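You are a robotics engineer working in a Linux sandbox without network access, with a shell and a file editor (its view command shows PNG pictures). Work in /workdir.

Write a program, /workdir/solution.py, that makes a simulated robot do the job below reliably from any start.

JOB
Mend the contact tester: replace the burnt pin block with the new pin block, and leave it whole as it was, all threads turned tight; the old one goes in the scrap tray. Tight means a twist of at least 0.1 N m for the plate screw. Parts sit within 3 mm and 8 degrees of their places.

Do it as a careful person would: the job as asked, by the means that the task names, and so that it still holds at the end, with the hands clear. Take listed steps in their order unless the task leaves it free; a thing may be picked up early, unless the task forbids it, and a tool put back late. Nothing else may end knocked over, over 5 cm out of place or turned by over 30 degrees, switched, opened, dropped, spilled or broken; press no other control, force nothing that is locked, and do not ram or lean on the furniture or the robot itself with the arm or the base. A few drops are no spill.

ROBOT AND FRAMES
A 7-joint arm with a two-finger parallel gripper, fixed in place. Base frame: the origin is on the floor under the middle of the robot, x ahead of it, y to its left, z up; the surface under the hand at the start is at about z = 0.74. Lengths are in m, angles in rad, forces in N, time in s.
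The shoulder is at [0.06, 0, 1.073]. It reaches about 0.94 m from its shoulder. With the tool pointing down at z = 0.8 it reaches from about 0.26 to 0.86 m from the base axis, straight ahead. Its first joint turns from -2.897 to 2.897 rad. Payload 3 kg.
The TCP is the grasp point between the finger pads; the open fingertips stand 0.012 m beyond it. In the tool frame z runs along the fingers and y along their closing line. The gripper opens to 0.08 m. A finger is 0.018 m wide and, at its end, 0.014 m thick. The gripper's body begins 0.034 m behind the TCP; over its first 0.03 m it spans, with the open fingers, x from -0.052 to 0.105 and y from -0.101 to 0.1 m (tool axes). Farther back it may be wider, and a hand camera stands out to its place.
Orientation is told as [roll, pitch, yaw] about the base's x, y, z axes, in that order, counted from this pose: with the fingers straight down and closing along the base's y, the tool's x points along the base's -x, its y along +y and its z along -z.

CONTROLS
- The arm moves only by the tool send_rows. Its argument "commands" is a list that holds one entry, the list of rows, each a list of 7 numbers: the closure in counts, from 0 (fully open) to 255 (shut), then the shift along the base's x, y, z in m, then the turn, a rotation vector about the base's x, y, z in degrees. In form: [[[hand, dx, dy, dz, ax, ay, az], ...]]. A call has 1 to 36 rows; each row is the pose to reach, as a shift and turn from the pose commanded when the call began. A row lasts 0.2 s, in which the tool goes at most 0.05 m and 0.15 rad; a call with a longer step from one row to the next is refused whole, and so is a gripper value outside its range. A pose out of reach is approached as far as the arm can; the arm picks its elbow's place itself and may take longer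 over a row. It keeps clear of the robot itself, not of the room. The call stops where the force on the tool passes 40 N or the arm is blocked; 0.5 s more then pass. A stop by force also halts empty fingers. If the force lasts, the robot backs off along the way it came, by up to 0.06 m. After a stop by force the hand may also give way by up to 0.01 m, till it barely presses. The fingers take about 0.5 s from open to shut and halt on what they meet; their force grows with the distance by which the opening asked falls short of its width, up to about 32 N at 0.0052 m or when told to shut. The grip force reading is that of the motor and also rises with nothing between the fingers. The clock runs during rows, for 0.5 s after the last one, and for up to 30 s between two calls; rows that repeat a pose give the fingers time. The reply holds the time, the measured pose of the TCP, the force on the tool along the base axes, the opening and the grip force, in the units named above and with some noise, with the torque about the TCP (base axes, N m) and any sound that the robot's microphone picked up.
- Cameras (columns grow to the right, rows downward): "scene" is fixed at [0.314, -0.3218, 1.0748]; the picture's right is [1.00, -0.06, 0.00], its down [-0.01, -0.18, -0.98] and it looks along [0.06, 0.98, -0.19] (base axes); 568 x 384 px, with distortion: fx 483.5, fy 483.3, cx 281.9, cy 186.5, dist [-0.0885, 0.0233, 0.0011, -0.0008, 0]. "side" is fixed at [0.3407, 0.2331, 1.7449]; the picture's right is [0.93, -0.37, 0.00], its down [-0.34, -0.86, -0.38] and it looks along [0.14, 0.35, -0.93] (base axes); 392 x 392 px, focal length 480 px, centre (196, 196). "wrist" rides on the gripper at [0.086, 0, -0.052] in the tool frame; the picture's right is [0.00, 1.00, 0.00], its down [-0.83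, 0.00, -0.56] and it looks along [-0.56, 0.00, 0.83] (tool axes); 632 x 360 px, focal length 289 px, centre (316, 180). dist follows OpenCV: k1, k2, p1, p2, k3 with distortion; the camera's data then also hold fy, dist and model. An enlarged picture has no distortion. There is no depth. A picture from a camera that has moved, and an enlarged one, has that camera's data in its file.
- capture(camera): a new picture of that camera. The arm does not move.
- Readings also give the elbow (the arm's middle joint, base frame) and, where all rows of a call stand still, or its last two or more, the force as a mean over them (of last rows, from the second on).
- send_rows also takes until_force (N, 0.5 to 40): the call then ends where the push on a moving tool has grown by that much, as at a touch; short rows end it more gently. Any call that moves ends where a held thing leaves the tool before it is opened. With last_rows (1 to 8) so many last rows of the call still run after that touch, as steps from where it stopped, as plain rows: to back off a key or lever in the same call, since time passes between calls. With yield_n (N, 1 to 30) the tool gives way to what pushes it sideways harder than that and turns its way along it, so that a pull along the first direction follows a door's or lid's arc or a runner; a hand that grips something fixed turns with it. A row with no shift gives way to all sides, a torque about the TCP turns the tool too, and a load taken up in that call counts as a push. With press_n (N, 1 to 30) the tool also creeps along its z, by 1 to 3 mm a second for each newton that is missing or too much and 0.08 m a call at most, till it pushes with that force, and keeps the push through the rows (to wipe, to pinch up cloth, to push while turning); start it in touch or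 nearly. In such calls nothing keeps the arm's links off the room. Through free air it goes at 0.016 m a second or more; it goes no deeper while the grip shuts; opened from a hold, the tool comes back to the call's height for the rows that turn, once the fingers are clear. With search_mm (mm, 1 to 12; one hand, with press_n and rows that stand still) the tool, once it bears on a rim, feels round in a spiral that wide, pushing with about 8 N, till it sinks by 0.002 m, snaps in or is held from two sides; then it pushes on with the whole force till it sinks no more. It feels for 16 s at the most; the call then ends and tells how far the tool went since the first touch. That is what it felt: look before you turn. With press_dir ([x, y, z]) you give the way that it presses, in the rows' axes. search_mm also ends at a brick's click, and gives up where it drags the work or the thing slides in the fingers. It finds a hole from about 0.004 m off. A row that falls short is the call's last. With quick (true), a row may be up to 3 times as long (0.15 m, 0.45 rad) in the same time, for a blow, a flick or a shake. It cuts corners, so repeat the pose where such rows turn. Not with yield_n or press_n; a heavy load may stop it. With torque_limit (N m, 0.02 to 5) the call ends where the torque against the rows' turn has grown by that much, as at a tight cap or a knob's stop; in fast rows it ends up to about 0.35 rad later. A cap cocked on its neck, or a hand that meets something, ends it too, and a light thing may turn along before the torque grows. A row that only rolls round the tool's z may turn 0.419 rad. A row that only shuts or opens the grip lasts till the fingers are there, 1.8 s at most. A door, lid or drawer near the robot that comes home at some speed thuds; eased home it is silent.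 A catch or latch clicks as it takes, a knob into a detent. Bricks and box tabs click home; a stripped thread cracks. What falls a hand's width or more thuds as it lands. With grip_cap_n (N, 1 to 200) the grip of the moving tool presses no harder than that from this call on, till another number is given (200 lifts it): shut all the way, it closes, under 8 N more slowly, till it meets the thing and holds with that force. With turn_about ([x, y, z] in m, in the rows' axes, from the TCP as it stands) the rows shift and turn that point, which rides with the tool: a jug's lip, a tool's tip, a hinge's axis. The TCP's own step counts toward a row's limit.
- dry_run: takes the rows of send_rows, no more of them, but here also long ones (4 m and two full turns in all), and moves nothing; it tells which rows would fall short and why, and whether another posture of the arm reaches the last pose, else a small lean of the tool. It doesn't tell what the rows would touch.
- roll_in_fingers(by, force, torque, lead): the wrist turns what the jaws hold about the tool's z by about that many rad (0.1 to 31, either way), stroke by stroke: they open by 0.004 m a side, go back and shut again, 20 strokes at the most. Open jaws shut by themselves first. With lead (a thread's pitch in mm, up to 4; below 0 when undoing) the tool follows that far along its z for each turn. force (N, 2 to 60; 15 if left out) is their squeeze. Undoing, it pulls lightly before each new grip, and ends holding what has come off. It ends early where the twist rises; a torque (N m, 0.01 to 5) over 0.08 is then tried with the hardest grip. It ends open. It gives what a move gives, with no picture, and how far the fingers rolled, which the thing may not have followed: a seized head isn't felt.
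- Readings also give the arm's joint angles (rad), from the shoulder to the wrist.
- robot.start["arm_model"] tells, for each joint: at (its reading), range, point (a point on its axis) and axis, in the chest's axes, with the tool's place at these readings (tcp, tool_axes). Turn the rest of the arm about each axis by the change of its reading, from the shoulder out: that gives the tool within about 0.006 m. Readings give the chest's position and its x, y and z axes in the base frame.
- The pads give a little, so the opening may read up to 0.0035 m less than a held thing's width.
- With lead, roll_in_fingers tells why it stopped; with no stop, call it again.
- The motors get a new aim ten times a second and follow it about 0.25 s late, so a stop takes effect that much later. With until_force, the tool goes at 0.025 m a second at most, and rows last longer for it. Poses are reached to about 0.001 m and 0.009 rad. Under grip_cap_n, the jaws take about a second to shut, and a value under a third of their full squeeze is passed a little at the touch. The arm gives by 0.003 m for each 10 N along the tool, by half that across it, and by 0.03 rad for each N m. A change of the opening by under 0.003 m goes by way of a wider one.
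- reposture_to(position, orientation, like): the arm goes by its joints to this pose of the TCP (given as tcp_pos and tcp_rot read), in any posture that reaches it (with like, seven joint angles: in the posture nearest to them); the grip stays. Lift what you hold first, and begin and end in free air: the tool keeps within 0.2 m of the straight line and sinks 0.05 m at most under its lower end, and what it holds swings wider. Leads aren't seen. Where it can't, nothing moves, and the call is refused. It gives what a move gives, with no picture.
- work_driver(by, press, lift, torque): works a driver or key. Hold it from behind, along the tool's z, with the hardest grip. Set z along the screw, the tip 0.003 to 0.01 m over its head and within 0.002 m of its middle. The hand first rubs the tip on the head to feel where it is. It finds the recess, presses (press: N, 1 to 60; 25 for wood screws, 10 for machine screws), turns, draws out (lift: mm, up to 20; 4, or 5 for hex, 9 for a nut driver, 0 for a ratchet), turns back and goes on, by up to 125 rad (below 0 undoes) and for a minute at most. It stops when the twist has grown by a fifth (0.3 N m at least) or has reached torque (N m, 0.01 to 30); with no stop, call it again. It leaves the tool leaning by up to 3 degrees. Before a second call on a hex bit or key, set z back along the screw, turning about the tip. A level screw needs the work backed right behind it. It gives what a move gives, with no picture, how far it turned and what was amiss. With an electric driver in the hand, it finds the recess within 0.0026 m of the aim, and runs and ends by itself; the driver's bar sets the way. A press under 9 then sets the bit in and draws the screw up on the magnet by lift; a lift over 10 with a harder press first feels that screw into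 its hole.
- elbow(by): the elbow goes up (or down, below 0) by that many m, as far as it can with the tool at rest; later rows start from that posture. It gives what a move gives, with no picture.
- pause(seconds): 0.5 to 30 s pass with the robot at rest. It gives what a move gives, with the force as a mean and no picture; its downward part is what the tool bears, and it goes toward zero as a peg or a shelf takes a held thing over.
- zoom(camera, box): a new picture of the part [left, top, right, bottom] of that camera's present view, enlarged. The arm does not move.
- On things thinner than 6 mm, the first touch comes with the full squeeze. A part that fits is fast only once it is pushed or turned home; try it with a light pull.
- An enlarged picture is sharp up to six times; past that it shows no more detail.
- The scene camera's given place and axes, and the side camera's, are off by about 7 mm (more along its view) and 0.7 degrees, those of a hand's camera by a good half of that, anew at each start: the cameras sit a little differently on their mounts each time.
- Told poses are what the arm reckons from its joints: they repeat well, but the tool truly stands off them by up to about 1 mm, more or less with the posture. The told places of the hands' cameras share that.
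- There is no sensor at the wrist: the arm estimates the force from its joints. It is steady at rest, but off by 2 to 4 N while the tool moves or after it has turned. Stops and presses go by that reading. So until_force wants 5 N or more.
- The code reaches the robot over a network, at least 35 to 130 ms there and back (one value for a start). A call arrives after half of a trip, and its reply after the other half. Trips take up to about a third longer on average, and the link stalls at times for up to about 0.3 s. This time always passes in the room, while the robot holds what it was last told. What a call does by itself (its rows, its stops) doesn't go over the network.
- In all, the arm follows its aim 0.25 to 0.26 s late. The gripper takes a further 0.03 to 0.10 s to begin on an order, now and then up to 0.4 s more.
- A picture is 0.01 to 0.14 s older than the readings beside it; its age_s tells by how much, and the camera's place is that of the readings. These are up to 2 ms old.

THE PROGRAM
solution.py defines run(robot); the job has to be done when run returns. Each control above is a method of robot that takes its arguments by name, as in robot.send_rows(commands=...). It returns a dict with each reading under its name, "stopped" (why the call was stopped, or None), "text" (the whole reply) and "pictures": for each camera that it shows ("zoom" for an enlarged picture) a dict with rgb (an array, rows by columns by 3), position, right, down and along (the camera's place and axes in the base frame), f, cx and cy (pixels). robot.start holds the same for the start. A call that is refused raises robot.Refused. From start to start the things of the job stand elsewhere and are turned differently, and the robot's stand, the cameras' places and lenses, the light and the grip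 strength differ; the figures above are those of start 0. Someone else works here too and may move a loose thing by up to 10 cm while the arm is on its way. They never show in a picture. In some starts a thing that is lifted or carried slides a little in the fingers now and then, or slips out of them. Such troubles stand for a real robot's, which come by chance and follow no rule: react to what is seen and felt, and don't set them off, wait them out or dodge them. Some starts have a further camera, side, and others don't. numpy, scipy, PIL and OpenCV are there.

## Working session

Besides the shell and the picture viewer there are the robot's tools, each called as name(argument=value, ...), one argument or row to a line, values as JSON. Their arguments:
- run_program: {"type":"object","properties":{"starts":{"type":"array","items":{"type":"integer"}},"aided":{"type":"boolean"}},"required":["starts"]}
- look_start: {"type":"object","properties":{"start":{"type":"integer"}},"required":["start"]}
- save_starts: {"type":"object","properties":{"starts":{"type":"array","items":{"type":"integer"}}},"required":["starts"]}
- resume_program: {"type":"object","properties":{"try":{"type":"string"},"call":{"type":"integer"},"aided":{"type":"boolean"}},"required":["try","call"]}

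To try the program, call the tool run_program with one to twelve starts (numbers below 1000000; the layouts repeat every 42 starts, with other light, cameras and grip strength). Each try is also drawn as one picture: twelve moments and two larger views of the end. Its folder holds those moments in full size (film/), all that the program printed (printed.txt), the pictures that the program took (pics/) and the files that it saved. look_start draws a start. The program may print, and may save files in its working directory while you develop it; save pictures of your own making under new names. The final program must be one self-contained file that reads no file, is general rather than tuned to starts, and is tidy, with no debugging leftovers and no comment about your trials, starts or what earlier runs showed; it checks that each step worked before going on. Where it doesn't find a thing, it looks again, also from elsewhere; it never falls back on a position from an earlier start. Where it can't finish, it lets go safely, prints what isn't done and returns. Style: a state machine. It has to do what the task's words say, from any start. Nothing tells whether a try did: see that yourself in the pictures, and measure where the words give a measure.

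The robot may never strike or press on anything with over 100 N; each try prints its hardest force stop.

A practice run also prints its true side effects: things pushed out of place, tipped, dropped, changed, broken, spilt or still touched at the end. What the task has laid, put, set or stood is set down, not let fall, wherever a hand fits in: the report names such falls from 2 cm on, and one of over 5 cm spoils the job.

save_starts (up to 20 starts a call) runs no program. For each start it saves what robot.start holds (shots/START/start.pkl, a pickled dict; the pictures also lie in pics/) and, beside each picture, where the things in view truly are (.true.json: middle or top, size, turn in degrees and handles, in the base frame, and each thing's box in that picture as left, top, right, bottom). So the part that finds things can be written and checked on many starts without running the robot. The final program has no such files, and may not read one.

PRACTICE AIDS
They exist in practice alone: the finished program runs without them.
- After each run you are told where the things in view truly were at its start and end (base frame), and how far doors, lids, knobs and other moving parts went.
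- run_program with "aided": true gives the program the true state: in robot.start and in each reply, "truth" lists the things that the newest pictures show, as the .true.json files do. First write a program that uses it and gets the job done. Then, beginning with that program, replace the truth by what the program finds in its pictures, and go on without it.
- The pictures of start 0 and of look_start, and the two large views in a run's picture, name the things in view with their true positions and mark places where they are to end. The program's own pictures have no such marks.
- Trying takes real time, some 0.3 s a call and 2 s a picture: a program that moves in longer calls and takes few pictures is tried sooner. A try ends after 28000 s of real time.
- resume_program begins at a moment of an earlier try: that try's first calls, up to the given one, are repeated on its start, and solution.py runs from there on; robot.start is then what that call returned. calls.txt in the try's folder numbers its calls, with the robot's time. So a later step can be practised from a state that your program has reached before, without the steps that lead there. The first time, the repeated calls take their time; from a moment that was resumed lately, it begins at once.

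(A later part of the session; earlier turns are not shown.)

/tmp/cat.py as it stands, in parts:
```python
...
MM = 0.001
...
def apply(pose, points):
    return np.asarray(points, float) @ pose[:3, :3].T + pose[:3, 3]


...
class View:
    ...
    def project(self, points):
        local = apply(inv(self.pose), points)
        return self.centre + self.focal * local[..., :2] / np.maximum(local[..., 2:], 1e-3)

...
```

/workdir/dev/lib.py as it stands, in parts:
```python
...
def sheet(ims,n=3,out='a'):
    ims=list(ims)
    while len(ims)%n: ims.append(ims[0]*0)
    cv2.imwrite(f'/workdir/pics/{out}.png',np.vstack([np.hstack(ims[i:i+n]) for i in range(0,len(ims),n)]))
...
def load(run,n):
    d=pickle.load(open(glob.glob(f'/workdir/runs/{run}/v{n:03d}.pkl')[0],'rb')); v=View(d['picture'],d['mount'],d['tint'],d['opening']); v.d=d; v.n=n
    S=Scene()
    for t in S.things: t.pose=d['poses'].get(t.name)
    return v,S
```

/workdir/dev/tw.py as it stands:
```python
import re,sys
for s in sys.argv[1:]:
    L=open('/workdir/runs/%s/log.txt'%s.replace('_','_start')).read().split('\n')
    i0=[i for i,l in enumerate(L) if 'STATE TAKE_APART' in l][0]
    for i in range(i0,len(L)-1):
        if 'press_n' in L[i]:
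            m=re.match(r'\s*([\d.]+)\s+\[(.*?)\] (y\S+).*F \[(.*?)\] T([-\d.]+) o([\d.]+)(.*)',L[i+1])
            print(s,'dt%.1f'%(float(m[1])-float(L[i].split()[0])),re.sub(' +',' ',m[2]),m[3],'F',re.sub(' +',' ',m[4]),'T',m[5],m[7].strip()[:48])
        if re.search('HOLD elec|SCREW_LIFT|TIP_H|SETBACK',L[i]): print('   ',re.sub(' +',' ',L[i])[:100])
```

```bash
cd /workdir; ls runs/023_start16 | grep -v pkl; for s in 7 20 34 36 39 22; do echo == $s; python dev/tw.py 023_$s | cut -c1-150 | head -22; done
```

```text
calls.txt
film
film.png
log.txt
pics
printed.txt
solution.py
== 7
     374.8 SETBACK the keeper plate is not where it was set down
     585.9 SETBACK the second spacer is no longer in the fingers
     712.5 HOLD electric driver [ 0.4 -0.2 -0.5] [-0. -0.5 -0.1] origin [-1.3 -0.1 -0.5]
023_7 dt1.8  72. 0.7 293.8 y90.1 F -0.6 0.8 0.7 T 0.18 
     719.5 TIP_HEIGHT ('5.64', '[72. 1. 95.] y-89.8 l[0.2 0.1]', 0.18) cpu0.0
023_7 dt4.6  71.7 0.2 288.3 y88.2 F  1.2 -1.8 5.3 T 0.08 
     724.1 TIP_HEIGHT ('0.14', '[72.1 0.7 89.5] y-91.7 l[ 0.3 -0.1]', 0.08) cpu0.0
023_7 dt5.5  71.8 1.5 286.8 y86.3 F 0.7 0. 0.8 T -0.08 stopped in row 20: the torque grew by the amount
     729.6 TIP_HEIGHT ('-1.36', '[71.5 2.4 88. ] y-93.6 l[0.4 0.2]', -0.08) cpu0.0
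023_7 dt2.6  71.6 1.4 284.6 y86.2 F -0.8 0.6 -1.9 T -0.10 stopped in row 9: the torque grew by the amount 
     732.2 TIP_HEIGHT ('-3.56', '[70.7 2.8 85.8] y-93.7 l[0.5 0.3]', -0.1) cpu0.0
023_7 dt2.3  71.4 1.6 284.2 y85.8 F -1.3 1.1 -0.6 T -0.16 stopped in row 7: the torque grew by the amount 
     734.5 TIP_HEIGHT ('-3.95', '[70.9 3.5 85.4] y-94.1 l[0.7 0.2]', -0.16) cpu0.0
     740.5 HOLD electric driver [-0.3 -0.1 -5.1] [ 0.2 1. -0. ] origin [ 3.3 -0.9 -5.1]
023_7 dt1.8 -72.4 0.7 289.8 y104.8 F -0.7 -1.6 1.7 T 0.01 
     746.0 TIP_HEIGHT ('6.77', '[-72.1 0.4 96.2] y-75.1 l[-0. 0.]', 0.01) cpu0.0
023_7 dt3.0 -72.8 -0.3 287.1 y103.9 F -0.1 -2.3 -2.4 T 0.07 stopped in row 12: the torque grew by the amount
     749.0 TIP_HEIGHT ('4.07', '[-72.3 0.1 93.5] y-76.0 l[ 0.2 -0. ]', 0.07) cpu0.0
023_7 dt4.5 -73.8 1.2 282.4 y102.3 F -1.1 -1.2 7.6 T 0.32 
     753.5 TIP_HEIGHT ('-0.63', '[-72.8 1.3 88.8] y-77.6 l[ 0.1 -0.2]', 0.32) cpu0.0
023_7 dt1.3 -71.8 0.6 281.9 y102.3 F -1.1 0.4 -2.5 T 0.00 stopped in row 4: the torque grew by the amount 
     754.8 TIP_HEIGHT ('-1.12', '[-73.1 1.8 88.3] y-77.6 l[0.4 0.5]', 0.0) cpu0.0
== 20
     640.2 HOLD electric driver [ 1.2 -0.2 -0.9] [ 0. -0.7 -0.1] origin [-1.2 -0.4 -0.5]
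023_20 dt1.7  71.8 1. 293.7 y105.1 F -0.1 -0.8 1.9 T -0.17 
     645.5 TIP_HEIGHT ('6.24', '[72.6 0.9 95.6] y-74.8 l[ 0.3 -0.1]', -0.17) cpu0.0
023_20 dt4.6  71.7 1.1 288.1 y103.3 F -1.8 -0.8 7.1 T -0.11 
     650.1 TIP_HEIGHT ('0.64', '[72.4 1.5 90. ] y-76.7 l[ 0.4 -0.1]', -0.11) cpu0.0
023_20 dt1.0  71.9 0.9 287.2 y103.6 F -0.7 -0.7 -2.8 T -0.10 stopped in row 3: the torque grew by the amount 
     651.1 TIP_HEIGHT ('-0.26', '[72.5 1.6 89.1] y-76.4 l[ 0.5 -0. ]', -0.1) cpu0.0
023_20 dt1.8  71.3 1.7 286.3 y103.4 F  0.1 -0.8 -2.1 T -0.13 stopped in row 5: the torque grew by the amount 
     652.9 TIP_HEIGHT ('-1.15', '[72.5 3.2 88.2] y-76.6 l[ 0.7 -0.2]', -0.13) cpu0.0
023_20 dt1.1  71.7 1.8 285.6 y103.4 F -1.7 -0.2 -3.  T -0.18 stopped in row 3: the torque grew by the amount 
     654.0 TIP_HEIGHT ('-1.86', '[72. 2.6 87.5] y-76.5 l[0.5 0.1]', -0.18) cpu0.0
     659.9 HOLD electric driver [-0.1 -0. -1. ] [ 0. 0.2 -0. ] origin [ 0.5 -0.1 -1.1]
023_20 dt1.8 -73.1 1.4 292.1 y119.8 F -1.9 0.4 2.6 T -0.08 
     665.4 TIP_HEIGHT ('5.64', '[-72.2 1.4 95. ] y-60.1 l[ 0.3 -0. ]', -0.08) cpu0.0
023_20 dt5.7 -73.5 1.6 285.3 y118.2 F 1.2 1. 5.7 T 0.24 
     671.1 TIP_HEIGHT ('-1.16', '[-72.3 1.9 88.2] y-61.8 l[ 0.4 -0.1]', 0.24) cpu0.0
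023_20 dt1.3 -72.5 1. 284.2 y118.9 F -1.6 -0.3 -4.  T -0.02 stopped in row 2: the torque grew by the amount 
     672.4 TIP_HEIGHT ('-2.26', '[-72.2 0.9 87.1] y-61.0 l[0.2 0.2]', -0.02) cpu0.0
023_20 dt1.8 -74.2 2. 283.6 y119.3 F -1.5 -1.3 -2.7 T 0.00 stopped in row 5: the torque grew by the amount 
     674.2 TIP_HEIGHT ('-2.85', '[-73.4 4.2 86.6] y-60.7 l[0.9 0. ]', 0.0) cpu0.0
023_20 dt6.6 -73.4 1.8 280.3 y117.4 F 0.2 1.2 8.  T 0.22 
     680.8 TIP_HEIGHT ('-6.15', '[-72.8 3.8 83.3] y-62.6 l[0.9 0. ]', 0.22) cpu0.0
== 34
     618.8 HOLD electric driver [ 0.8 -0. -0.5] [-0.1 -0.4 -0. ] origin [-0.7 0.2 -0.5]
023_34 dt1.9  72.5 0.5 294.7 y104.9 F -0.8 -0.8 2.8 T -0.02 
     624.4 TIP_HEIGHT ('7.02', '[72.2 0.9 96.4] y-75.1 l[0.3 0.2]', -0.02) cpu0.0
023_34 dt5.4  72.4 0.7 289.1 y103.1 F 0.2 0.8 7.5 T 0.09 
     629.8 TIP_HEIGHT ('1.42', '[72.2 0.5 90.8] y-76.8 l[0.1 0.1]', 0.09) cpu0.0
023_34 dt4.5  72. 0.1 281.7 y101.4 F  1.2 0.6 -1.9 T -0.04 
     634.3 TIP_HEIGHT ('-5.98', '[71.5 1.1 83.4] y-78.6 l[0.5 0.2]', -0.04) cpu0.0
023_34 dt4.7  72. 0.5 275.9 y99.1 F -0.4 -1.4 4.6 T -0.06 stopped in row 20: the force on the tool passed 
     639.0 TIP_HEIGHT ('-11.78', '[72.1 0.5 77.6] y-80.8 l[ 0.2 -0. ]', -0.06) cpu0.0
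023_34 dt1.2  72. 0.8 275.2 y100.1 F  1.1 1.5 -3.7 T 0.03 stopped in row 4: the torque grew by the amount 
     640.2 TIP_HEIGHT ('-12.48', '[72.1 0.7 76.9] y-79.9 l[ 0.2 -0. ]', 0.03) cpu0.0
023_34 dt1.4  72.4 1. 275.5 y100.1 F -0.2 -0.6 -4.6 T 0.01 stopped in row 4: the torque grew by the amount 
     641.6 TIP_HEIGHT ('-12.18', '[72.2 0.6 77.2] y-79.9 l[0.1 0.1]', 0.01) cpu0.0
     647.7 HOLD electric driver [ -1.3 -0.5 -12.1] [-0. 0.1 -0.1] origin [ -1.1 -0.4 -12.1]
023_34 dt1.8 -71.9 -0.3 282.1 y119.6 F  0.3 -0.5 1.9 T -0.03 
     654.9 TIP_HEIGHT ('6.55', '[-72.2 1.1 96. ] y-60.2 l[0.2 0.1]', -0.03) cpu0.0
023_34 dt4.5 -71.8 -0.6 277.8 y118.2 F -1.1 -0.3 8.8 T -0.06 
     659.4 TIP_HEIGHT ('2.26', '[-72.4 1.2 91.7] y-61.7 l[0.3 0.2]', -0.06) cpu0.0
023_34 dt3.3 -71.8 0.2 276.2 y117.8 F  0.3 -0.3 -0.5 T -0.19 stopped in row 13: the torque grew by the amount
     662.7 TIP_HEIGHT ('0.65', '[-72.2 1.4 90.1] y-62.0 l[0.1 0.1]', -0.19) cpu0.0
023_34 dt4.1 -72. 0.3 276.1 y116.4 F -1.5 -1. 2.4 T -0.14 stopped in row 18: the force on the tool passed 
     666.8 TIP_HEIGHT ('0.55', '[-72.4 1.9 90. ] y-63.4 l[0.2 0.2]', -0.14) cpu0.0
== 36
     626.6 HOLD electric driver [ 1.3 0. -0.6] [-0.3 -0.4 -0. ] origin [-0. 0.9 -0.6]
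023_36 dt1.8  71.9 1. 293.7 y105.1 F  1.3 -0.6 0.6 T -0.17 
     632.7 TIP_HEIGHT ('6.05', '[71.9 0.2 95.5] y-74.9 l[-0. 0.]', -0.17) cpu0.0
023_36 dt4.7  72. 0.8 287.3 y103.2 F  2.1 -1.5 6.9 T -0.12 
     637.4 TIP_HEIGHT ('-0.35', '[72. 0.5 89. ] y-76.8 l[0.1 0.1]', -0.12) cpu0.0
023_36 dt1.9  71.5 0.9 285.9 y102.8 F -0.4 0.5 -1.9 T -0.27 stopped in row 7: the force on the tool passed i
     639.3 TIP_HEIGHT ('-1.75', '[70.8 0.8 87.7] y-77.2 l[0.2 0.2]', -0.27) cpu0.0
023_36 dt2.0  70.9 2.4 284.  y103.4 F  1.2 -0.6 -4.9 T -0.28 stopped in row 7: the torque grew by the amount 
     641.3 TIP_HEIGHT ('-3.65', '[70.6 3.2 85.8] y-76.6 l[0.4 0.1]', -0.28) cpu0.0
023_36 dt1.4  70.4 2.8 284.6 y104.1 F  0.9 -1.4 -4.2 T -0.15 stopped in row 4: the force on the tool passed i
     642.7 TIP_HEIGHT ('-3.05', '[70.2 3.2 86.3] y-75.9 l[0.3 0.1]', -0.15) cpu0.0
     648.9 HOLD electric driver [-0.4 -0.3 -1.3] [ 0.1 0.2 -0.1] origin [ 0.3 -0.6 -1.3]
023_36 dt1.9 -73. 0.2 292.8 y119.8 F -0.9 0.2 1.5 T 0.08 
     654.8 TIP_HEIGHT ('6.57', '[-73.1 -0.6 96. ] y-60.1 l[-0.2 0.1]', 0.08) cpu0.0
023_36 dt5.7 -72.1 0.4 283.9 y118.7 F  0.3 -1.7 -2.9 T 0.03 stopped in row 18: the torque grew by the amount
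     660.5 TIP_HEIGHT ('-2.32', '[-73.3 0.6 87.1] y-61.2 l[0.1 0.5]', 0.03) cpu0.0
023_36 dt1.4 -73.6 0.8 283.8 y119.2 F -0.1 -1.1 0.9 T 0.02 stopped in row 4: the torque grew by the amount 
     661.9 TIP_HEIGHT ('-2.43', '[-74. 1.5 87. ] y-60.7 l[0.2 0.2]', 0.02) cpu0.0
023_36 dt1.1 -73.7 0.8 283.9 y119.2 F -0.3 -2.1 -1.7 T 0.08 stopped in row 3: the torque grew by the amount 
     663.0 TIP_HEIGHT ('-2.33', '[-74.1 1.4 87.1] y-60.7 l[0.2 0.2]', 0.08) cpu0.0
     672.6 HOLD electric driver [-0.5 -0.1 -4.9] [-0.1 1.1 -0.1] origin [ 3.4 0.2 -4.9]
     716.3 SCREW_LIFT 0.00020767634427298898 cpu0.2
== 39
     724.3 HOLD electric driver [ 0.2 -0.2 -1.5] [ 0.1 -0.2 -0.1] origin [-0.4 -0.7 -1.2]
023_39 dt1.8  71.5 0.1 294.2 y104.8 F -0.1 -0.3 2.3 T 0.08 
     729.9 TIP_HEIGHT ('7.21', '[72.2 -0.3 96.6] y-75.2 l[-0. -0.1]', 0.08) cpu0.0
023_39 dt4.5  70.9 -0.1 289.1 y103.0 F -0.7 -2.2 7.8 T 0.04 
     734.4 TIP_HEIGHT ('2.11', '[72.3 0. 91.5] y-77.0 l[ 0.2 -0.3]', 0.04) cpu0.0
023_39 dt3.3  71.9 0.1 285.4 y103.3 F  0. -1.9 -3.3 T 0.14 stopped in row 10: the torque grew by the amount
     737.7 TIP_HEIGHT ('-1.59', '[72. 0.6 87.8] y-76.6 l[0.2 0.1]', 0.14) cpu0.0
023_39 dt1.8  70. 1.2 284.8 y103.8 F  0.7 -2. -1.6 T 0.08 stopped in row 6: the torque grew by the amount 
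     739.5 TIP_HEIGHT ('-2.17', '[72.4 3.2 87.2] y-76.3 l[ 0.7 -0.6]', 0.08) cpu0.0
023_39 dt1.5  71.4 0.1 284.3 y103.4 F  0.5 -1.5 -3.  T 0.13 stopped in row 5: the torque grew by the amount 
     741.0 TIP_HEIGHT ('-2.67', '[72.6 2.8 86.7] y-76.6 l[ 0.9 -0.2]', 0.13) cpu0.0
     746.9 HOLD electric driver [-1.6 -0.1 -2.5] [-0.2 0.7 0.1] origin [ 0.7 0.8 -3.7]
023_39 dt1.8 -72.3 0.3 290.  y120.3 F 0.2 0.5 1.2 T 0.04 
     752.3 TIP_HEIGHT ('5.94', '[-71.7 0.9 95.3] y-59.6 l[ 0.2 -0. ]', 0.04) cpu0.0
023_39 dt4.5 -72.7 -0.2 284.3 y118.2 F -0.3 -0.4 8.1 T -0.23 
     756.8 TIP_HEIGHT ('0.24', '[-72.1 0.6 89.6] y-61.8 l[ 0.3 -0.1]', -0.23) cpu0.0
023_39 dt3.7 -72.4 0.5 282.  y117.8 F -0.5 0.6 -2.8 T -0.21 stopped in row 14: the torque grew by the amount
     760.5 TIP_HEIGHT ('-2.06', '[-72.6 1.8 87.3] y-62.2 l[0.4 0.2]', -0.21) cpu0.0
023_39 dt2.2 -73.2 0.4 280.5 y118.3 F -0.2 0.5 -4.2 T -0.21 stopped in row 9: the torque grew by the amount 
     762.7 TIP_HEIGHT ('-3.55', '[-72.8 2.5 85.8] y-61.7 l[0.6 0. ]', -0.21) cpu0.0
023_39 dt3.6 -73.2 1.2 278.6 y118.3 F -0.2 -0.4 -1.  T -0.16 stopped in row 10: the torque grew by the amount
     766.3 TIP_HEIGHT ('-5.45', '[-73. 3.4 84. ] y-61.7 l[0.7 0. ]', -0.16) cpu0.0
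== 22
     374.8 SETBACK the fingers did not close on the burnt pin block
     667.9 HOLD electric driver [ 1.1 -0.1 0.4] [ 0.1 -0.5 -0.1] origin [-0.8 -0.3 0.4]
023_22 dt1.7  72.2 1. 295.9 y105.1 F  0.3 -0.8 3.1 T 0.20 
     673.2 TIP_HEIGHT ('7.03', '[72.1 0.2 96.4] y-74.8 l[-0. 0.1]', 0.2) cpu0.0
023_22 dt4.6  72.3 0.7 291.4 y103.3 F  0.1 -1. 8.  T 0.14 
     677.8 TIP_HEIGHT ('2.53', '[72.5 0.1 91.9] y-76.6 l[0.1 0. ]', 0.14) cpu0.0
023_22 dt2.3  71.8 1.5 289.9 y102.9 F -0.9 0.1 -1.8 T 0.04 stopped in row 8: the torque grew by the amount 
     680.1 TIP_HEIGHT ('1.03', '[72.5 0.8 90.4] y-77.0 l[ 0. -0.1]', 0.04) cpu0.0
023_22 dt3.0  72.6 1.4 288.4 y102.6 F 0.1 0. 0.6 T 0.20 stopped in row 11: the force on the tool passed 
     683.1 TIP_HEIGHT ('-0.48', '[72.6 1.8 88.9] y-77.3 l[0.3 0.1]', 0.2) cpu0.0
023_22 dt1.8  72.4 2.1 287.7 y102.6 F  1.5 1.6 -0.7 T 0.09 stopped in row 6: the torque grew by the amount 
     684.9 TIP_HEIGHT ('-1.18', '[72.4 2.5 88.2] y-77.3 l[0.3 0.1]', 0.09) cpu0.0
     690.8 HOLD electric driver [-0.1 -0. -2.2] [-0.2 0.5 -0.1] origin [ 1.7 0.7 -2.2]
023_22 dt1.8 -72.7 0.1 293.6 y120.0 F 0.4 0.1 1.5 T 0.07 
     697.3 TIP_HEIGHT ('6.84', '[-72. 1.1 96.2] y-59.9 l[ 0.4 -0.1]', 0.07) cpu0.0
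023_22 dt4.5 -72.1 0.8 289.1 y118.0 F  0. -0.7 7.2 T 0.02 
     701.8 TIP_HEIGHT ('2.34', '[-71.9 1. 91.7] y-61.9 l[0.2 0.1]', 0.02) cpu0.0
023_22 dt2.4 -73.1 0.8 286.4 y118.2 F 0.6 0.6 0.4 T 0.08 stopped in row 9: the torque grew by the amount 
     704.2 TIP_HEIGHT ('-0.35', '[-72.3 2.7 89. ] y-61.7 l[ 0.7 -0.1]', 0.08) cpu0.0
023_22 dt1.3 -72.8 0.4 287.1 y118.7 F  0.8 0.1 -1.  T -0.03 stopped in row 4: the force on the tool passed i
     705.5 TIP_HEIGHT ('0.35', '[-72.4 2.7 89.7] y-61.1 l[0.8 0. ]', -0.03) cpu0.0
023_22 dt3.2 -72.9 0.4 285.1 y118.0 F -0.7 0.6 -1.7 T 0.07 stopped in row 9: the torque grew by the amount 
```

```bash
cd /workdir; ./M 023_16 820 900 | cut -c1-200 | head -90; cat runs/023_start16/printed.txt | cut -c1-300
```

```text
 821.0 [-70.6 2.2 286.2] y120.4 l[22.6 12.9] F [-0.3 -1. 1.1] T-0.06 o41.8 
 821.0 TIP_HEIGHT ('-1.32', '[-70. 2.7 88.1] y-59.7 l[ 0.4 -0. ]', -0.06)
 821.0 > [-70.6 2.2 286.2] y118.4 l[23. 12.1] 20 {'press_n': 12, 'press_dir': [0, 0, -1], 'torque_limit': 0.2} gap35
 826.8 [-70.4 2.4 286. ] y118.5 l[23. 12.3] F [-1.4 -3.3 11.3] T0.02 o41.8 
 826.8 TIP_HEIGHT ('-1.52', '[-70.3 3.1 87.9] y-61.6 l[0.5 0.1]', 0.02)
 826.8 > [-70.4 2.4 289. ] y118.5 l[23. 12.3] 5 {'uf': 12} gap35
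 827.9 [-70.8 2.2 286.3] y118.5 l[23.2 12.1] F [1.7 1.1 2.4] T0.08 o41.8 TOUCH3
 827.9 SETBACK something holds the hand down
 827.9 > [-70.8 2.2 346.3] y118.5 l[23.2 12.1] 14 {'uf': 12} gap35
 831.2 [-70.6 1.5 345.5] y118.0 l[22.7 12.2] F [-2.3 -2.2 -3.2] T-0.09 o41.8 
 831.2 > [-73.7 0.3 315.2] y120.1 l[22.2 12.9] 4 gap35
 832.6 [-74.5 0.3 315.2] y120.2 l[22.1 12.9] F [-1.1 -1.4 -2.6] T-0.02 o41.8 
 832.6 PIC 85 f289 bias [ 0.9 0. -0.2]
 832.6 FIT 85 electric driver 0.80 [-72.9 -1.9 117.3] y-59.8 l[-0.5 -0.3]
 832.6 HOLD electric driver [-0. -0. -0.1] [ 0. 0.2 -0. ] origin [ 0.6 -0.1 -0.4]
 832.6 > [-73.8 0.3 300. ] y120.1 l[22.4 13. ] 5 gap35
 834.8 [-73.7 0.9 300.2] y120.3 l[22.1 12.9] F [-0.6 -2. -3.6] T-0.07 o41.8 
 834.8 > [-73.8 0.3 297.1] y120.1 l[22.4 13. ] 5 {'uf': 8} gap35
 836.4 [-74. 0.9 297.6] y120.3 l[22.1 12.9] F [ 0.1 1.2 -3.2] T0.06 o41.8 
 836.4 > [-73.8 0.4 297.2] y120.2 l[22.3 13. ] 6 {'press_n': 5, 'press_dir': [0, 0, -1]} gap35
 838.1 [-72.8 0.4 286.6] y120.3 l[22.4 12.1] F [ 1.9 -2. -0.5] T0.20 o41.8 
 838.1 TIP_HEIGHT ('-0.85', '[-69. -0.5 88.6] y-59.9 l[ 0. -1.]', 0.2)
 838.1 > [-72.8 0.5 286.6] y118.3 l[22.8 11.3] 20 {'press_n': 12, 'press_dir': [0, 0, -1], 'torque_limit': 0.2} gap35
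 842.7 [-75.6 1. 286.1] y118.5 l[23.1 12.4] F [0.6 1.8 7.5] T0.11 o41.8 
 842.7 TIP_HEIGHT ('-1.39', '[-75.2 1.3 88. ] y-61.5 l[0.4 0. ]', 0.11)
 842.7 > [-75.6 1. 289.1] y118.5 l[23.1 12.4] 5 {'uf': 12} gap35
 844.2 [-74.9 0.7 286.1] y118.4 l[23.3 12.5] F [1.6 1.7 3. ] T0.05 o41.8 
 844.2 > [-75.6 1. 311.1] y118.5 l[23.1 12.4] 7 {'uf': 12} gap35
 846.2 [-74.9 0.5 305.2] y118.3 l[22.6 12.3] F [-0.2 -0.6 -3.1] T0.16 o41.8 
 846.2 SETBACK the screw did not come tight
 846.2 > [-70.5 -2.4 315. ] y120.1 l[22.4 13. ] 3 gap35
 847.4 [-70.6 -2.5 314.6] y120.2 l[22.1 13. ] F [-2.5 -1.9 -4.1] T-0.02 o41.8 
 847.4 PIC 86 f289 bias [1.2 0.3 0.1]
 847.4 FIT 86 electric driver 0.81 [-68.3 -6.6 117. ] y-59.9 l[-1. -0.6]
 847.4 HOLD electric driver [-0.1 0. -0. ] [-0. 0.9 0. ] origin [ 2.7 0.1 -1.4]
 847.4 > [-70.4 -2.5 300. ] y120.1 l[23.2 13.4] 5 gap35
 849.5 [-70.2 -2. 299.7] y120.0 l[23.1 13.4] F [ 0.2 0.2 -2.9] T0.24 o41.8 
 849.5 > [-70.4 -2.5 297.1] y120.1 l[23.2 13.4] 5 {'uf': 8} gap35
 851.1 [-70. -2.1 297.5] y120.0 l[23. 13.3] F [-0.8 0.2 -2.7] T-0.15 o41.8 
 851.1 > [-70.3 -2.4 297.2] y120.1 l[23.1 13.4] 6 {'press_n': 5, 'press_dir': [0, 0, -1]} gap35
 852.9 [-70.4 -1.9 288.9] y120.0 l[23. 13.3] F [ 0.5 -0.3 -3.4] T-0.04 o41.8 
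 852.9 TIP_HEIGHT ('1.49', '[-69.7 -3.5 90.9] y-60.0 l[-0.2 -0.1]', -0.04)
 852.9 > [-70.3 -1.9 288.9] y118.0 l[23.4 12.5] 20 {'press_n': 12, 'press_dir': [0, 0, -1], 'torque_limit': 0.2} gap35
 857.4 [-69.7 -2.1 286.7] y118.3 l[23.8 12.6] F [-2.1 -5.6 15.1] T-0.01 o41.8 
 857.4 TIP_HEIGHT ('-0.72', '[-69. -2.3 88.7] y-61.8 l[ 0.2 -0.1]', -0.01)
 857.4 > [-70.3 -1.8 286.7] y116.2 l[23.8 11.8] 20 {'press_n': 12, 'press_dir': [0, 0, -1], 'torque_limit': 0.2} gap35
 858.5 [-70. -2.4 286.8] y118.3 l[23.6 12.6] F [ 1.3 -2.4 -0.2] T-0.08 o41.8 stopped in row 2: the torque grew by the amount asked; the commanded pose
 858.5 TIP_HEIGHT ('-0.61', '[-69.5 -3.2 88.8] y-61.8 l[ 0.1 -0. ]', -0.08)
 858.5 > [-70.3 -1.9 286.8] y116.3 l[23.8 11.8] 20 {'press_n': 12, 'press_dir': [0, 0, -1], 'torque_limit': 0.2} gap35
 863.9 [-70.5 -1.9 286.7] y116.6 l[24.2 11.9] F [-0.4 -0.2 4.7] T-0.17 o41.8 
 863.9 TIP_HEIGHT ('-0.72', '[-69.8 -1.9 88.7] y-63.4 l[ 0.3 -0.1]', -0.17)
 863.9 > [-70.5 -1.9 289.7] y116.6 l[24.2 11.9] 5 {'uf': 12} gap35
 864.8 [-70.8 -1.6 286.7] y116.5 l[24. 11.7] F [ 1.9 -0.2 -0.9] T0.03 o41.8 TOUCH2
 864.8 SETBACK something holds the hand down
 864.8 > [-70.8 -1.6 346.7] y116.5 l[24. 11.7] 14 {'uf': 12} gap35
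 868.2 [-70.2 -1.7 346.6] y116.5 l[24.1 11.6] F [-1.2 0.7 -4.9] T-0.02 o41.8 
 868.2 > [202.4 70.8 284.1] y98.0 l[26.5 3.7] 17 gap35
 872.3 [202.6 70.1 284. ] y97.9 l[26.6 3.8] F [-0.6 1. -4.2] T-0.07 o41.8 
 872.3 PIC 87 f289 bias [0.5 0.4 0.1]
 872.3 FIT 87 electric driver 0.84 [201.3 68.4 85.7] y-82.0 l[-0.3 0.2]
 872.3 HOLD electric driver [ 0. -0. 0.] [-0. 0.1 0. ] origin [ 0.5 0. -0.2]
 872.3 > [202.3 70.8 272.2] y98.0 l[26.6 3.7] 5 {'uf': 10} gap35
 874.5 [202.9 69.9 272.3] y98.0 l[26.5 3.9] F [-1.1 -0.5 -0.8] T0.16 o41.8 
 874.5 > [202.3 70.8 272.2] y98.0 l[26.6 3.7] 3 gap35
 875.7 [202.8 70. 272.3] y98.0 l[26.5 3.9] F [-0.8 0. -0.9] T0.19 o41.8 
 875.7 > [202.3 70.8 272.2] y98.0 l[26.6 3.7] 3 gap35
 876.9 [202.5 70.8 272.3] y98.1 l[26.7 3.6] F [-0.5 -0.5 -2.5] T0.05 o41.8 
 876.9 > [202.3 70.8 251.7] y98.0 l[26.6 3.7] 27 {'uf': 8} gap35
 882.3 [202.1 70.8 257.8] y98.2 l[26.7 3.7] F [-0.2 1.3 -2.6] T-0.01 o41.8 TOUCH25
 882.3 > [202.3 70.8 251.7] y98.0 l[26.6 3.7] 9 {'uf': 8} gap35
 884.7 [202.7 71.1 252.5] y97.7 l[26.7 3.6] F [ 1.1 -0.7 -3.4] T0.07 o41.8 
 884.7 LOWER ('electric driver', '[202.5 70. 54.5] y-82.3 l[0. 0.1]')
 884.7 > [202.3 70.8 210.2] y97.7 l[26.7 3.6] 15 {'uf': 12} gap35
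 888.3 [202.6 70.1 210.6] y97.7 l[26.9 3.7] F [-0.6 0.2 -2.3] T-0.05 o41.8 
 888.3 > [203.3 70.3 210.2] y38.0 l[ 16.6 -21.2] 12 {'uf': 12} gap35
 891.3 [203.1 70.3 210. ] y38.0 l[ 16.5 -21.1] F [ 1. 1.9 -6.2] T-0.13 o41.8 
 891.3 > [203.3 70.3 204.7] y38.0 l[ 16.6 -21.2] 8 {'uf': 8} gap35
 893.4 [203.6 70.5 205.3] y38.0 l[ 16.5 -21.2] F [ 0.3 3.5 -1.6] T-0.17 o41.8 
 893.4 > [203.6 70.5 206.3] y38.0 l[ 16.5 -21.2] 2 gap35
 894.4 [203.7 70.7 206.4] y38.0 l[ 16.5 -21.2] F [ 0.4 2.1 -2.6] T-0.14 o41.8 
 894.4 > [203.6 70.6 206.3] y38.0 l[ 16.5 -21.2] 2 gap80
 895.5 [203.7 70.7 206.5] y38.0 l[ 16.5 -21.2] F [ 0.2 1.4 -0.8] T-0.01 o80.0 
 895.5 > [203.6 70.6 209.4] y38.0 l[ 16.5 -21.2] 5 {'uf': 12} gap80
 897.1 [203.5 70.6 209.8] y38.0 l[ 16.5 -21.2] F [ 0.5 -0.1 1.2] T-0.04 o80.0 
 897.1 > [203.6 70.6 266.4] y38.0 l[ 16.5 -21.2] 13 {'uf': 12} gap80
Trying to take off the nest plate, the spacers and the keeper plate: the keeper plate is no longer in the fingers.
Trying to take off the nest plate, the spacers and the keeper plate: the hand did not arrive (stopped in row 3: the held thing left the tool; the commanded pose is now the measured one).
Trying to tighten the plate screws: the screw did not come tight.
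Trying to tighten the plate screws: the screw did not come tight.
Trying to tighten the plate screws: the screw did not come tight.
Trying to tighten the plate screws: something holds the hand down.
Trying to tighten the plate screws: the screw did not come tight.
Trying to tighten the plate screws: something holds the hand down.
Not done: tighten the plate screws; put the driver back as it stood; inspect the work.
sim 900 real 973 cpu 51 pics 87
```

```bash
cd /workdir; cat runs/*/log.txt | grep -oE " o[0-9.]+ [a-z]+[a-z ,]*" | sed -E 's/ o[0-9.]+ //' | cut -c1-60 | sort | uniq -c | sort -rn | head -20
```

```text
     46 click stopped in row 
      7 click 
```

```bash
cd /workdir; ls runs/023_start16/film | head -20; ls runs/023_start16/pics | tail -8; tail -60 runs/023_start16/calls.txt | cut -c1-200 | head -30; ./M 023_16 745 780 | cut -c1-170
```

```text
00_0s.png
01_40s.png
02_69s.png
03_110s.png
04_156s.png
05_225s.png
06_280s.png
07_395s.png
08_548s.png
09_717s.png
10_795s.png
11_900s.png
430_zoom.json
430_zoom.png
439_zoom.json
439_zoom.png
448_zoom.json
448_zoom.png
458_zoom.json
458_zoom.png
359 776.8 s send_rows
360 776.8 s zoom
361 778.9 s send_rows
362 780.0 s send_rows
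363 781.6 s send_rows
364 783.4 s send_rows
365 788.3 s send_rows
366 789.9 s send_rows
367 791.6 s send_rows
368 792.8 s send_rows
369 792.9 s zoom
370 795.1 s send_rows
371 796.6 s send_rows
372 798.4 s send_rows
373 802.9 s send_rows
374 803.9 s send_rows
375 809.6 s send_rows
376 811.2 s send_rows
377 813.1 s send_rows
378 814.3 s send_rows
379 814.4 s zoom
380 816.5 s send_rows
381 817.7 s send_rows
382 819.2 s send_rows
383 821.0 s send_rows
384 826.8 s send_rows
385 827.9 s send_rows
386 831.2 s send_rows
387 832.6 s send_rows
388 832.7 s zoom
 745.8 [ 71.2 2.8 289.4] y103.2 l[23.7 5.5] F [-0.1 1.8 -4.7] T0.06 o41.8 
 745.8 > [ 71.1 2.8 312.9] y103.3 l[23.8 5.6] 6 {'uf': 12} gap35
 748.3 [ 71.3 3. 313.9] y103.2 l[23.7 5.5] F [-1.4 -0.6 -3.3] T0.03 o41.8 
 748.3 TIGHTEN_SCREWS => STATE TIGHTEN_SCREWS cpu1.4
 748.3 > [-72.3 0.9 315.9] y120.1 l[20.6 12.1] 10 gap35
 750.9 [-72.6 0.4 317. ] y120.1 l[20.8 12.1] F [ 0. 0.7 -2.9] T0.02 o41.8 
 750.9 PIC 81 f289 bias [ 0.4 0.1 -0.1]
 750.9 FIT 81 electric driver 0.79 [-70.4 -4.1 119.1] y-59.9 l[-0.9 -0.6]
 750.9 HOLD electric driver [-0.1 -0. -0.6] [ 0. 0.8 -0. ] origin [ 2.6 -0.2 -1.8]
 750.9 > [-72.4 1. 300.4] y120.1 l[21.3 12.6] 5 gap35
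 752.8 [-72.2 1.3 301.2] y120.0 l[21.5 12.6] F [-1.8 -0.7 -3.1] T-0.06 o41.8 
 752.8 > [-72.4 1. 297.5] y120.1 l[21.3 12.6] 6 {'uf': 8} gap35
 754.7 [-72.5 1.4 298.6] y120.0 l[21.5 12.6] F [ 0.6 0.5 -1.3] T0.08 o41.8 
 754.7 > [-72.5 1.4 298.6] y120.0 l[21.5 12.6] 6 {'press_n': 5, 'press_dir': [0, 0, -1]} gap35
 756.5 [-72.5 1.5 294.4] y120.1 l[21.7 12.3] F [ 4.3 -0.4 -1.1] T0.18 o41.8 
 756.5 TIP_HEIGHT ('6.62', '[-71.2 1.9 96. ] y-60.0 l[ 0.4 -0.3]', 0.18)
 756.5 > [-72.5 1.6 294.4] y118.1 l[22.1 11.5] 20 {'press_n': 12, 'press_dir': [0, 0, -1], 'torque_limit': 0.2} gap35
 761.0 [-71.9 1.3 286.1] y118.5 l[22. 11.4] F [ 2.9 -2.7 10.8] T0.12 o41.8 
 761.0 TIP_HEIGHT ('-1.67', '[-69.6 1.7 87.7] y-61.7 l[ 0.4 -0.5]', 0.12)
 761.0 > [-72.5 1.7 286.1] y116.4 l[22.4 10.9] 20 {'press_n': 12, 'press_dir': [0, 0, -1], 'torque_limit': 0.2} gap35
 765.5 [-72.7 1.5 286.4] y116.9 l[22.6 10.6] F [ 0.7 -1.7 -1.6] T0.02 o41.8 stopped in row 20: the torque grew by the amount asked; the commanded pose
 765.5 TIP_HEIGHT ('-1.36', '[-69.7 2.7 88. ] y-63.4 l[ 0.6 -0.7]', 0.02)
 765.5 > [-72.6 1.8 286.4] y114.8 l[22.7 10.2] 20 {'press_n': 12, 'press_dir': [0, 0, -1], 'torque_limit': 0.2} gap35
 767.3 [-71.5 2.5 286.3] y116.3 l[22.6 10.7] F [ 1.2 -1.2 -0.4] T0.07 o41.8 stopped in row 6: the torque grew by the amount asked; the commanded pose 
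 767.3 TIP_HEIGHT ('-1.47', '[-69.8 3.2 87.9] y-63.9 l[ 0.5 -0.4]', 0.07)
 767.3 > [-72.7 1.8 286.3] y114.2 l[22.8 10. ] 20 {'press_n': 12, 'press_dir': [0, 0, -1], 'torque_limit': 0.2} gap35
 772.3 [-72.4 1.6 286.3] y114.6 l[23.3 9.7] F [ 1.7 -0.9 9.9] T0.14 o41.8 
 772.3 TIP_HEIGHT ('-1.45', '[-69.8 3.8 87.9] y-65.7 l[ 0.9 -0.7]', 0.14)
 772.3 > [-72.4 1.6 289.3] y114.6 l[23.3 9.7] 5 {'uf': 12} gap35
 773.8 [-72.3 1.8 286.4] y114.6 l[23.3 9.8] F [ 2. -1.2 1.4] T0.07 o41.8 
 773.8 > [-72.4 1.6 311.3] y114.6 l[23.3 9.7] 6 {'uf': 12} gap35
 775.6 [-73.5 1.4 308.2] y114.4 l[22.8 10.1] F [-0.3 0.3 -4.5] T-0.04 o41.8 
 775.6 SETBACK the screw did not come tight
 775.6 > [-71.4 -0.7 315.4] y120.1 l[21.3 12.6] 3 gap35
 776.8 [-71.2 -0.3 315.2] y119.8 l[21.1 12.3] F [ 0.4 0.1 -4.4] T-0.09 o41.8 
 776.8 PIC 82 f289 bias [ 0.8 0.1 -0.1]
 776.8 FIT 82 electric driver 0.81 [-68.9 -3.7 117.2] y-60.2 l[-0.8 -0.5]
 776.8 HOLD electric driver [ 0. 0. -0.1] [-0. 0.4 0. ] origin [ 1.4 0.1 -0.8]
 776.8 > [-71.5 -0.7 300.3] y120.1 l[21.7 12.8] 5 gap35
 778.9 [-71.1 0.1 300.2] y119.7 l[21.5 12.5] F [-0.9 -0.6 -3.5] T0.01 o41.8 
 778.9 > [-71.5 -0.7 300.3] y120.1 l[21.7 12.8] 3 gap35
 780.0 [-71.3 -0.6 300.1] y120.1 l[21.7 12.7] F [-0.4 0.9 -2.8] T-0.02 o41.8 
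 780.0 > [-71.5 -0.7 297.4] y120.1 l[21.7 12.8] 5 {'uf': 8} gap35
```

View /workdir/runs/023_start16/film.png

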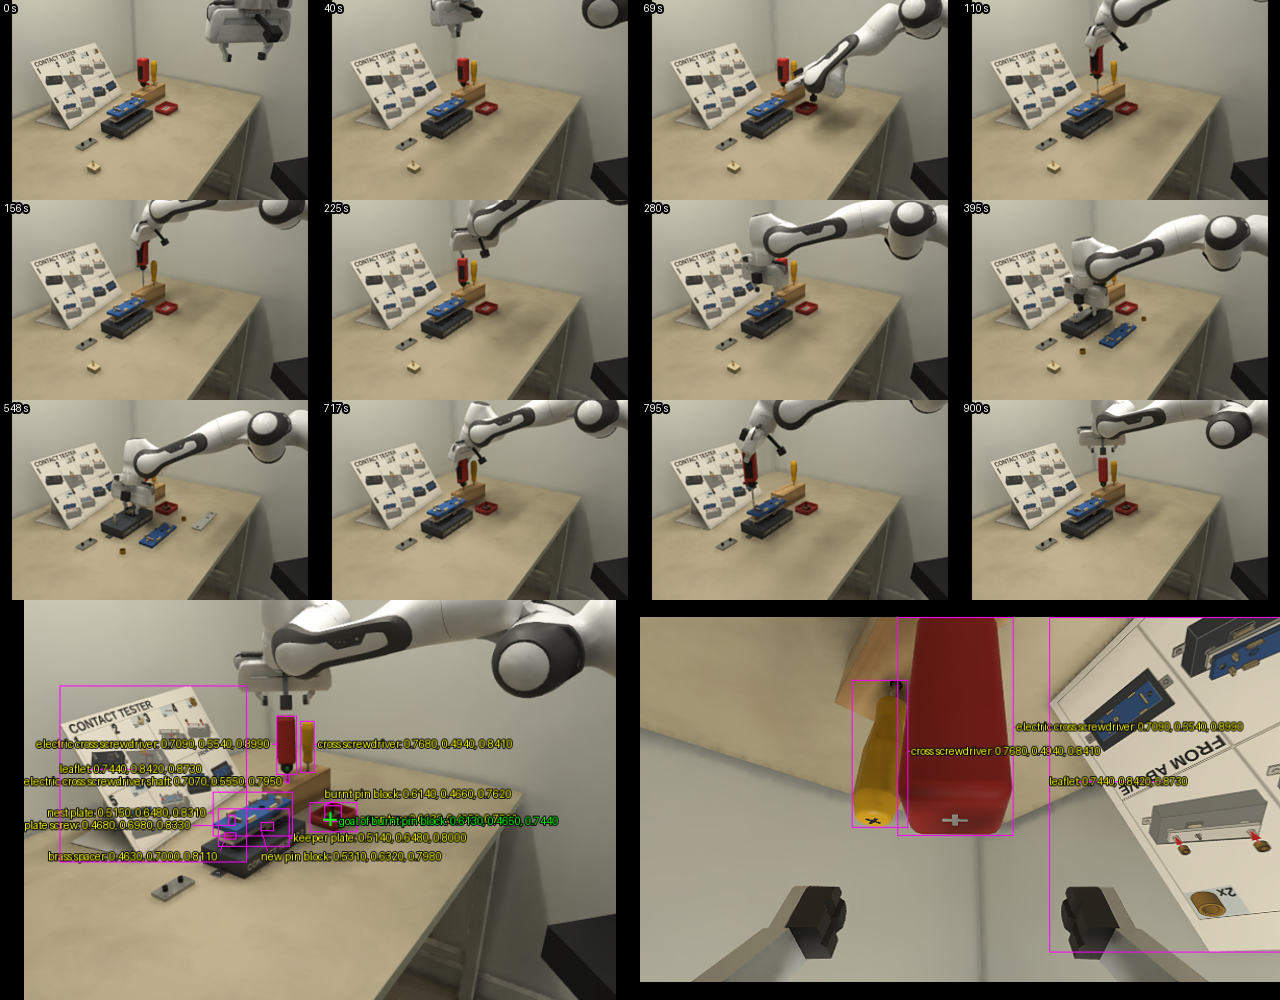

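```bash
cd /workdir; ./M 023_16 660 730 'PIC|STATE|FIT|HOLD|LOWER' | cut -c1-130; cd dev; cat show.py; python show.py 023_16 -75 -76 -77 -80 -81 -82
```

```text
 660.4 LOWER ('second spacer', '[-72.1 0.4 64.7] y-0.0 l[0.3 0.1]')
 666.3 PIC 74 f521 bias [0.8 0.2 0. ]
 666.3 FIT 74 second spacer 0.91 [-72.6 -0.4 64. ] y0.0 l[0. 0.]
 666.3 PUT_TOGETHER => STATE PUT_TOGETHER cpu1.5
 670.2 PIC 75 f289 bias [ 0.7 0.6 -0.1]
 670.2 FIT 75 nest plate 0.72 [ 0. -149.7 0.1] y0.1 l[0. 0.]
 684.6 PIC 76 f289 bias [ 0.7 0.8 -0.1]
 684.6 FIT 76 nest plate 0.72 [ -0.3 -0.5 138.5] y-0.3 l[-0. -0.2]
 684.6 HOLD nest plate [-0.2 0.1 -0.1] [-0.1 -0. 0.1] origin [-0.2 0.2 -0.1]
 693.8 LOWER ('nest plate', '[ 0.2 0.2 78.5] y-0.3 l[-0. -0.4]')
 699.7 PIC 77 f289 bias [0.9 0.6 0.1]
 699.7 FIT 77 nest plate 0.66 [ 0.4 0.4 78. ] y-0.2 l[0. 0.]
 699.7 PUT_TOGETHER => STATE TIGHTEN_SCREWS cpu1.2
 706.1 PIC 78 f289 bias [ 0.9 -0.1 0. ]
 708.9 PIC 79 f289 bias [0.6 0.5 0. ]
 708.9 FIT 78 driver rack 0.94 [203. 69.7 0.1] y-0.0 l[0. 0.]
 708.9 FIT 79 driver rack 0.90 [202.2 69.7 0.1] y0.2 l[0. 0.]
 708.9 FIT 79 electric driver 0.89 [202.9 69.4 5.8] y-89.9 l[-1.7 -0.7]
 728.1 PIC 80 f289 bias [ 0.9 0.2 -0. ]
 728.1 FIT 80 electric driver 0.78 [ 72.6 1. 117.1] y-75.2 l[ 0.6 -0.2]
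 728.1 HOLD electric driver [ 0.7 0.2 -0.9] [ 0.2 -0.4 -0. ] origin [-0.7 -0.4 -0.3]
from lib import *
# show.py run n n n ... [run n ...]; overlay = poses believed BEFORE the picture; negative n = no overlay
ims=[]
for a in sys.argv[1:]:
    if '_' in a or '*' in a: run=a.replace('_','_start'); continue
    v,S=load(run,abs(int(a))); ims.append(paint(v,S.bodies() if int(a)>0 else [],S.bodies(),run+' '+a))
sheet(ims,min(3,len(ims)))
```

View /workdir/pics/a.png

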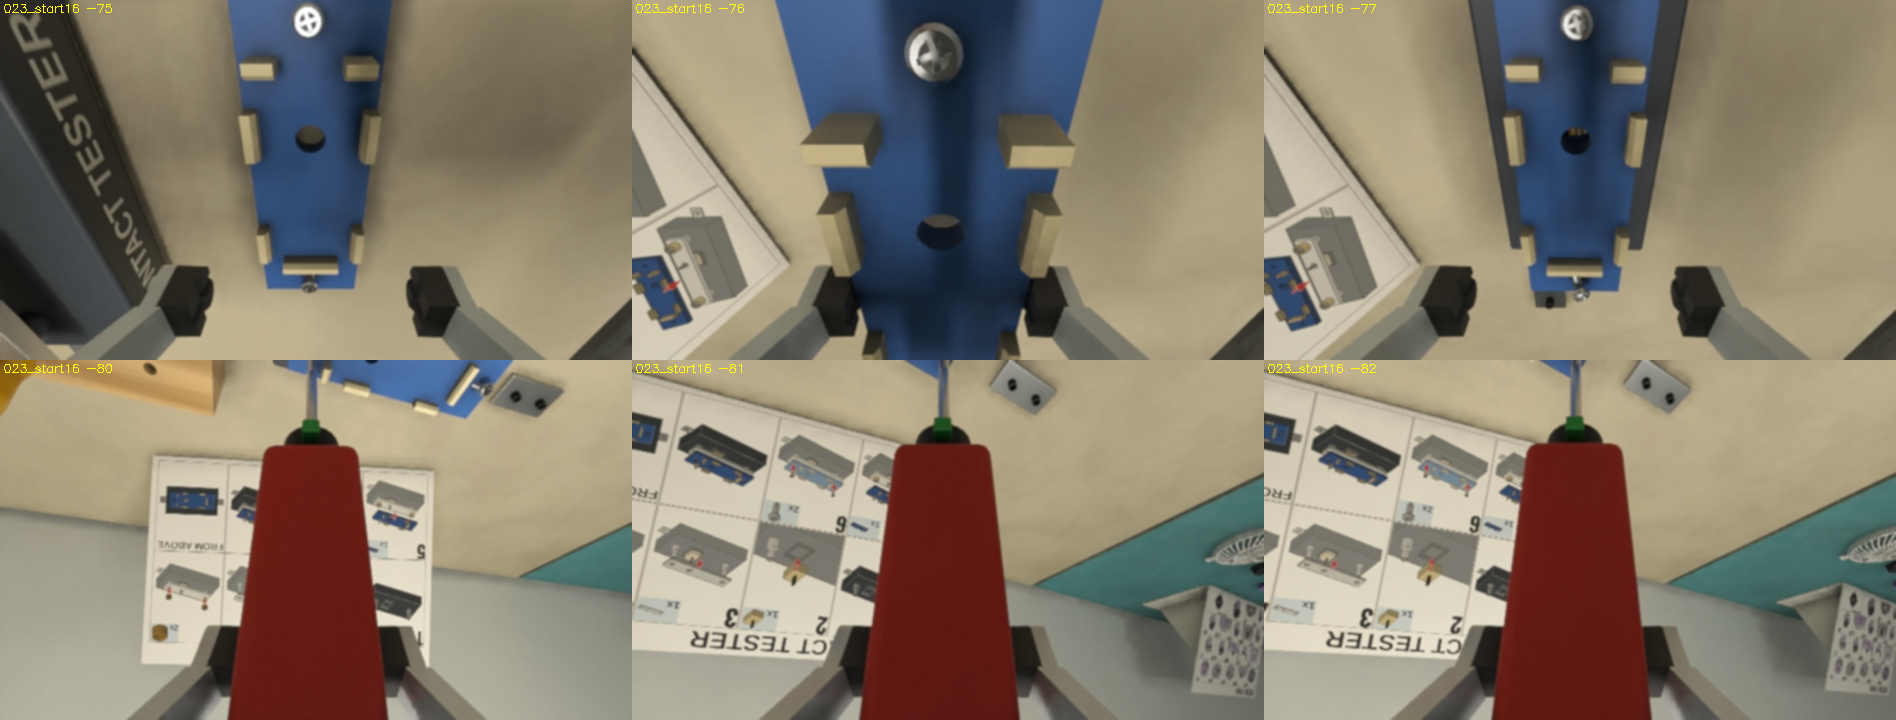

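```bash
cd /workdir/dev; cat lib.py | head -60; for s in 39 35 22 7 20 34 36; do ../M 023_$s 500 800 'PIC|TIGHTEN_SCREWS cpu' | grep -B1 -m1 'PUT_TOGETHER => STATE TIGHTEN' | head -1; done
```

```text
import pickle,glob,time,sys,os
def _src(upto): return ''.join(open(f).read() for f in sorted(glob.glob('/workdir/src/*.py')) if int(os.path.basename(f)[:2])<=upto)
open('/tmp/cat.py','w').write(_src(99)); exec(compile(_src(99),'/tmp/cat.py','exec'))
np.set_printoptions(precision=2,suppress=True,linewidth=200)
def sets():
    for f in sorted(glob.glob('/workdir/runs/01[45]_*/all.pkl')): yield f.split('/')[-2][9:],pickle.load(open(f,'rb'))
def mkview(d,mount=np.eye(4),tint=np.array([.05,.2])): return View(d['picture'],mount,tint,d['opening'])
def six(p): return np.r_[p[:3,3]/MM,rotvec(p)/DEG]
def paint(v,bodies,screens=(),label='',sc=1,mask=None):
    im=v.rgb[...,::-1].clip(0,255).astype(np.uint8).copy()
    if mask is not None: im[mask]=im[mask]//2+np.array([0,127,0],np.uint8)
    im=cv2.resize(im,None,fx=sc,fy=sc,interpolation=cv2.INTER_CUBIC)
    for sh,po in bodies:
        if po is None: continue
        for a in (v.outline(sh,po,[s for s in screens if s[1] is not po])[1]+.5)*sc-.5: cv2.circle(im,tuple(np.round(a*8).astype(int)),6,(255,0,255),-1,cv2.LINE_AA,3)
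    cv2.putText(im,label,(3,12),0,.4,(0,255,255));return im
def sheet(ims,n=3,out='a'):
    ims=list(ims)
    while len(ims)%n: ims.append(ims[0]*0)
    cv2.imwrite(f'/workdir/pics/{out}.png',np.vstack([np.hstack(ims[i:i+n]) for i in range(0,len(ims),n)]))
MO=np.eye(4);MO[:3]=np.c_[(0,1,0),(-.8269,0,-.5624),(-.5624,0,.8269),CAMERA_PLACE]
def old(run,name,mount=np.eye(4),opening=.08):
    d=pickle.load(open(glob.glob(f'/workdir/runs/{run}*/{name}.pkl')[0],'rb'))
    v=View(d,mount,np.array([.07,.2]),opening); v.T=flat(*d['c'][:2],TABLE,-45*DEG); v.name=name; v.truth=d['truth']; return v
def oldcal(run):
    vs=[old(run,f'cal{i}') for i in range(5)]+[old(run,'over0')]+([old(run,'t0')] if run=='004' else [])
    T=fit(vs,WHOLE_TESTER,vs[0].T,slack(5,5,.3,0,0,2),mount=slack(5,5,5,.6,.6,.6),reaches=(24,16,10,6,3,2,2))
    return inv(vs[0].told)@vs[0].pose,T
def misfit(vs,sh,P,scr=()):
    o=[]
    for v in vs:
        _,px,n=v.outline(sh,P,scr);a,f=v.edge_offsets(px,n,4);o.append(np.where(f,a,3))
    o=np.concatenate(o);return np.mean(o**2/(1+o**2))
def load(run,n):
    d=pickle.load(open(glob.glob(f'/workdir/runs/{run}/v{n:03d}.pkl')[0],'rb')); v=View(d['picture'],d['mount'],d['tint'],d['opening']); v.d=d; v.n=n
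    S=Scene()
    for t in S.things: t.pose=d['poses'].get(t.name)
    return v,S
 697.2 PIC 73 f289 bias [-0.6 -0.5 0. ]
 662.7 PIC 80 f291 bias [0.3 0.9 0.2]
 638.9 PIC 69 f299 bias [-0.4 -1. 0.3]
 685.3 PIC 77 f289 bias [-0.1 -0.9 0.1]
 611.7 PIC 69 f289 bias [ 0.9 -0.4 -0. ]
 590.2 PIC 65 f289 bias [1. 0.1 0.2]
 596.9 PIC 65 f289 bias [-0.7 0.5 -0.2]
```

```bash
cd /workdir/dev; cat > t20.py <<'E'
from lib import *
ims=[]
for s,n in [(16,77),(39,73),(35,80),(22,69)]:
    for k in (n-2,n,n+1,n+2,n+3):
        v,S=load(f'023_start{s}',k)
        P=S.nest.pose if k<n else S.base.pose@S.seats[S.nest]
        p=v.project(apply(P,np.array([[-72,0,10],[-72,0,16],[-72,0,20]])*MM)); c=p[1]
        im=np.asarray(v.d['picture']['rgb'])[...,::-1].copy()
        M=np.array([[7,0,150-7*c[0]],[0,7,150-7*c[1]]],float)
        im=cv2.warpAffine(im,M,(300,300),flags=cv2.INTER_CUBIC)
        for q in p: cv2.circle(im,tuple(np.rint((q-c)*7+150).astype(int)),2,(255,0,255),-1)
        cv2.putText(im,f'{s} {k}',(3,12),0,.4,(0,255,255)); ims.append(im)
sheet(ims,5)
E
python t20.py
```

```text
(no output)
```

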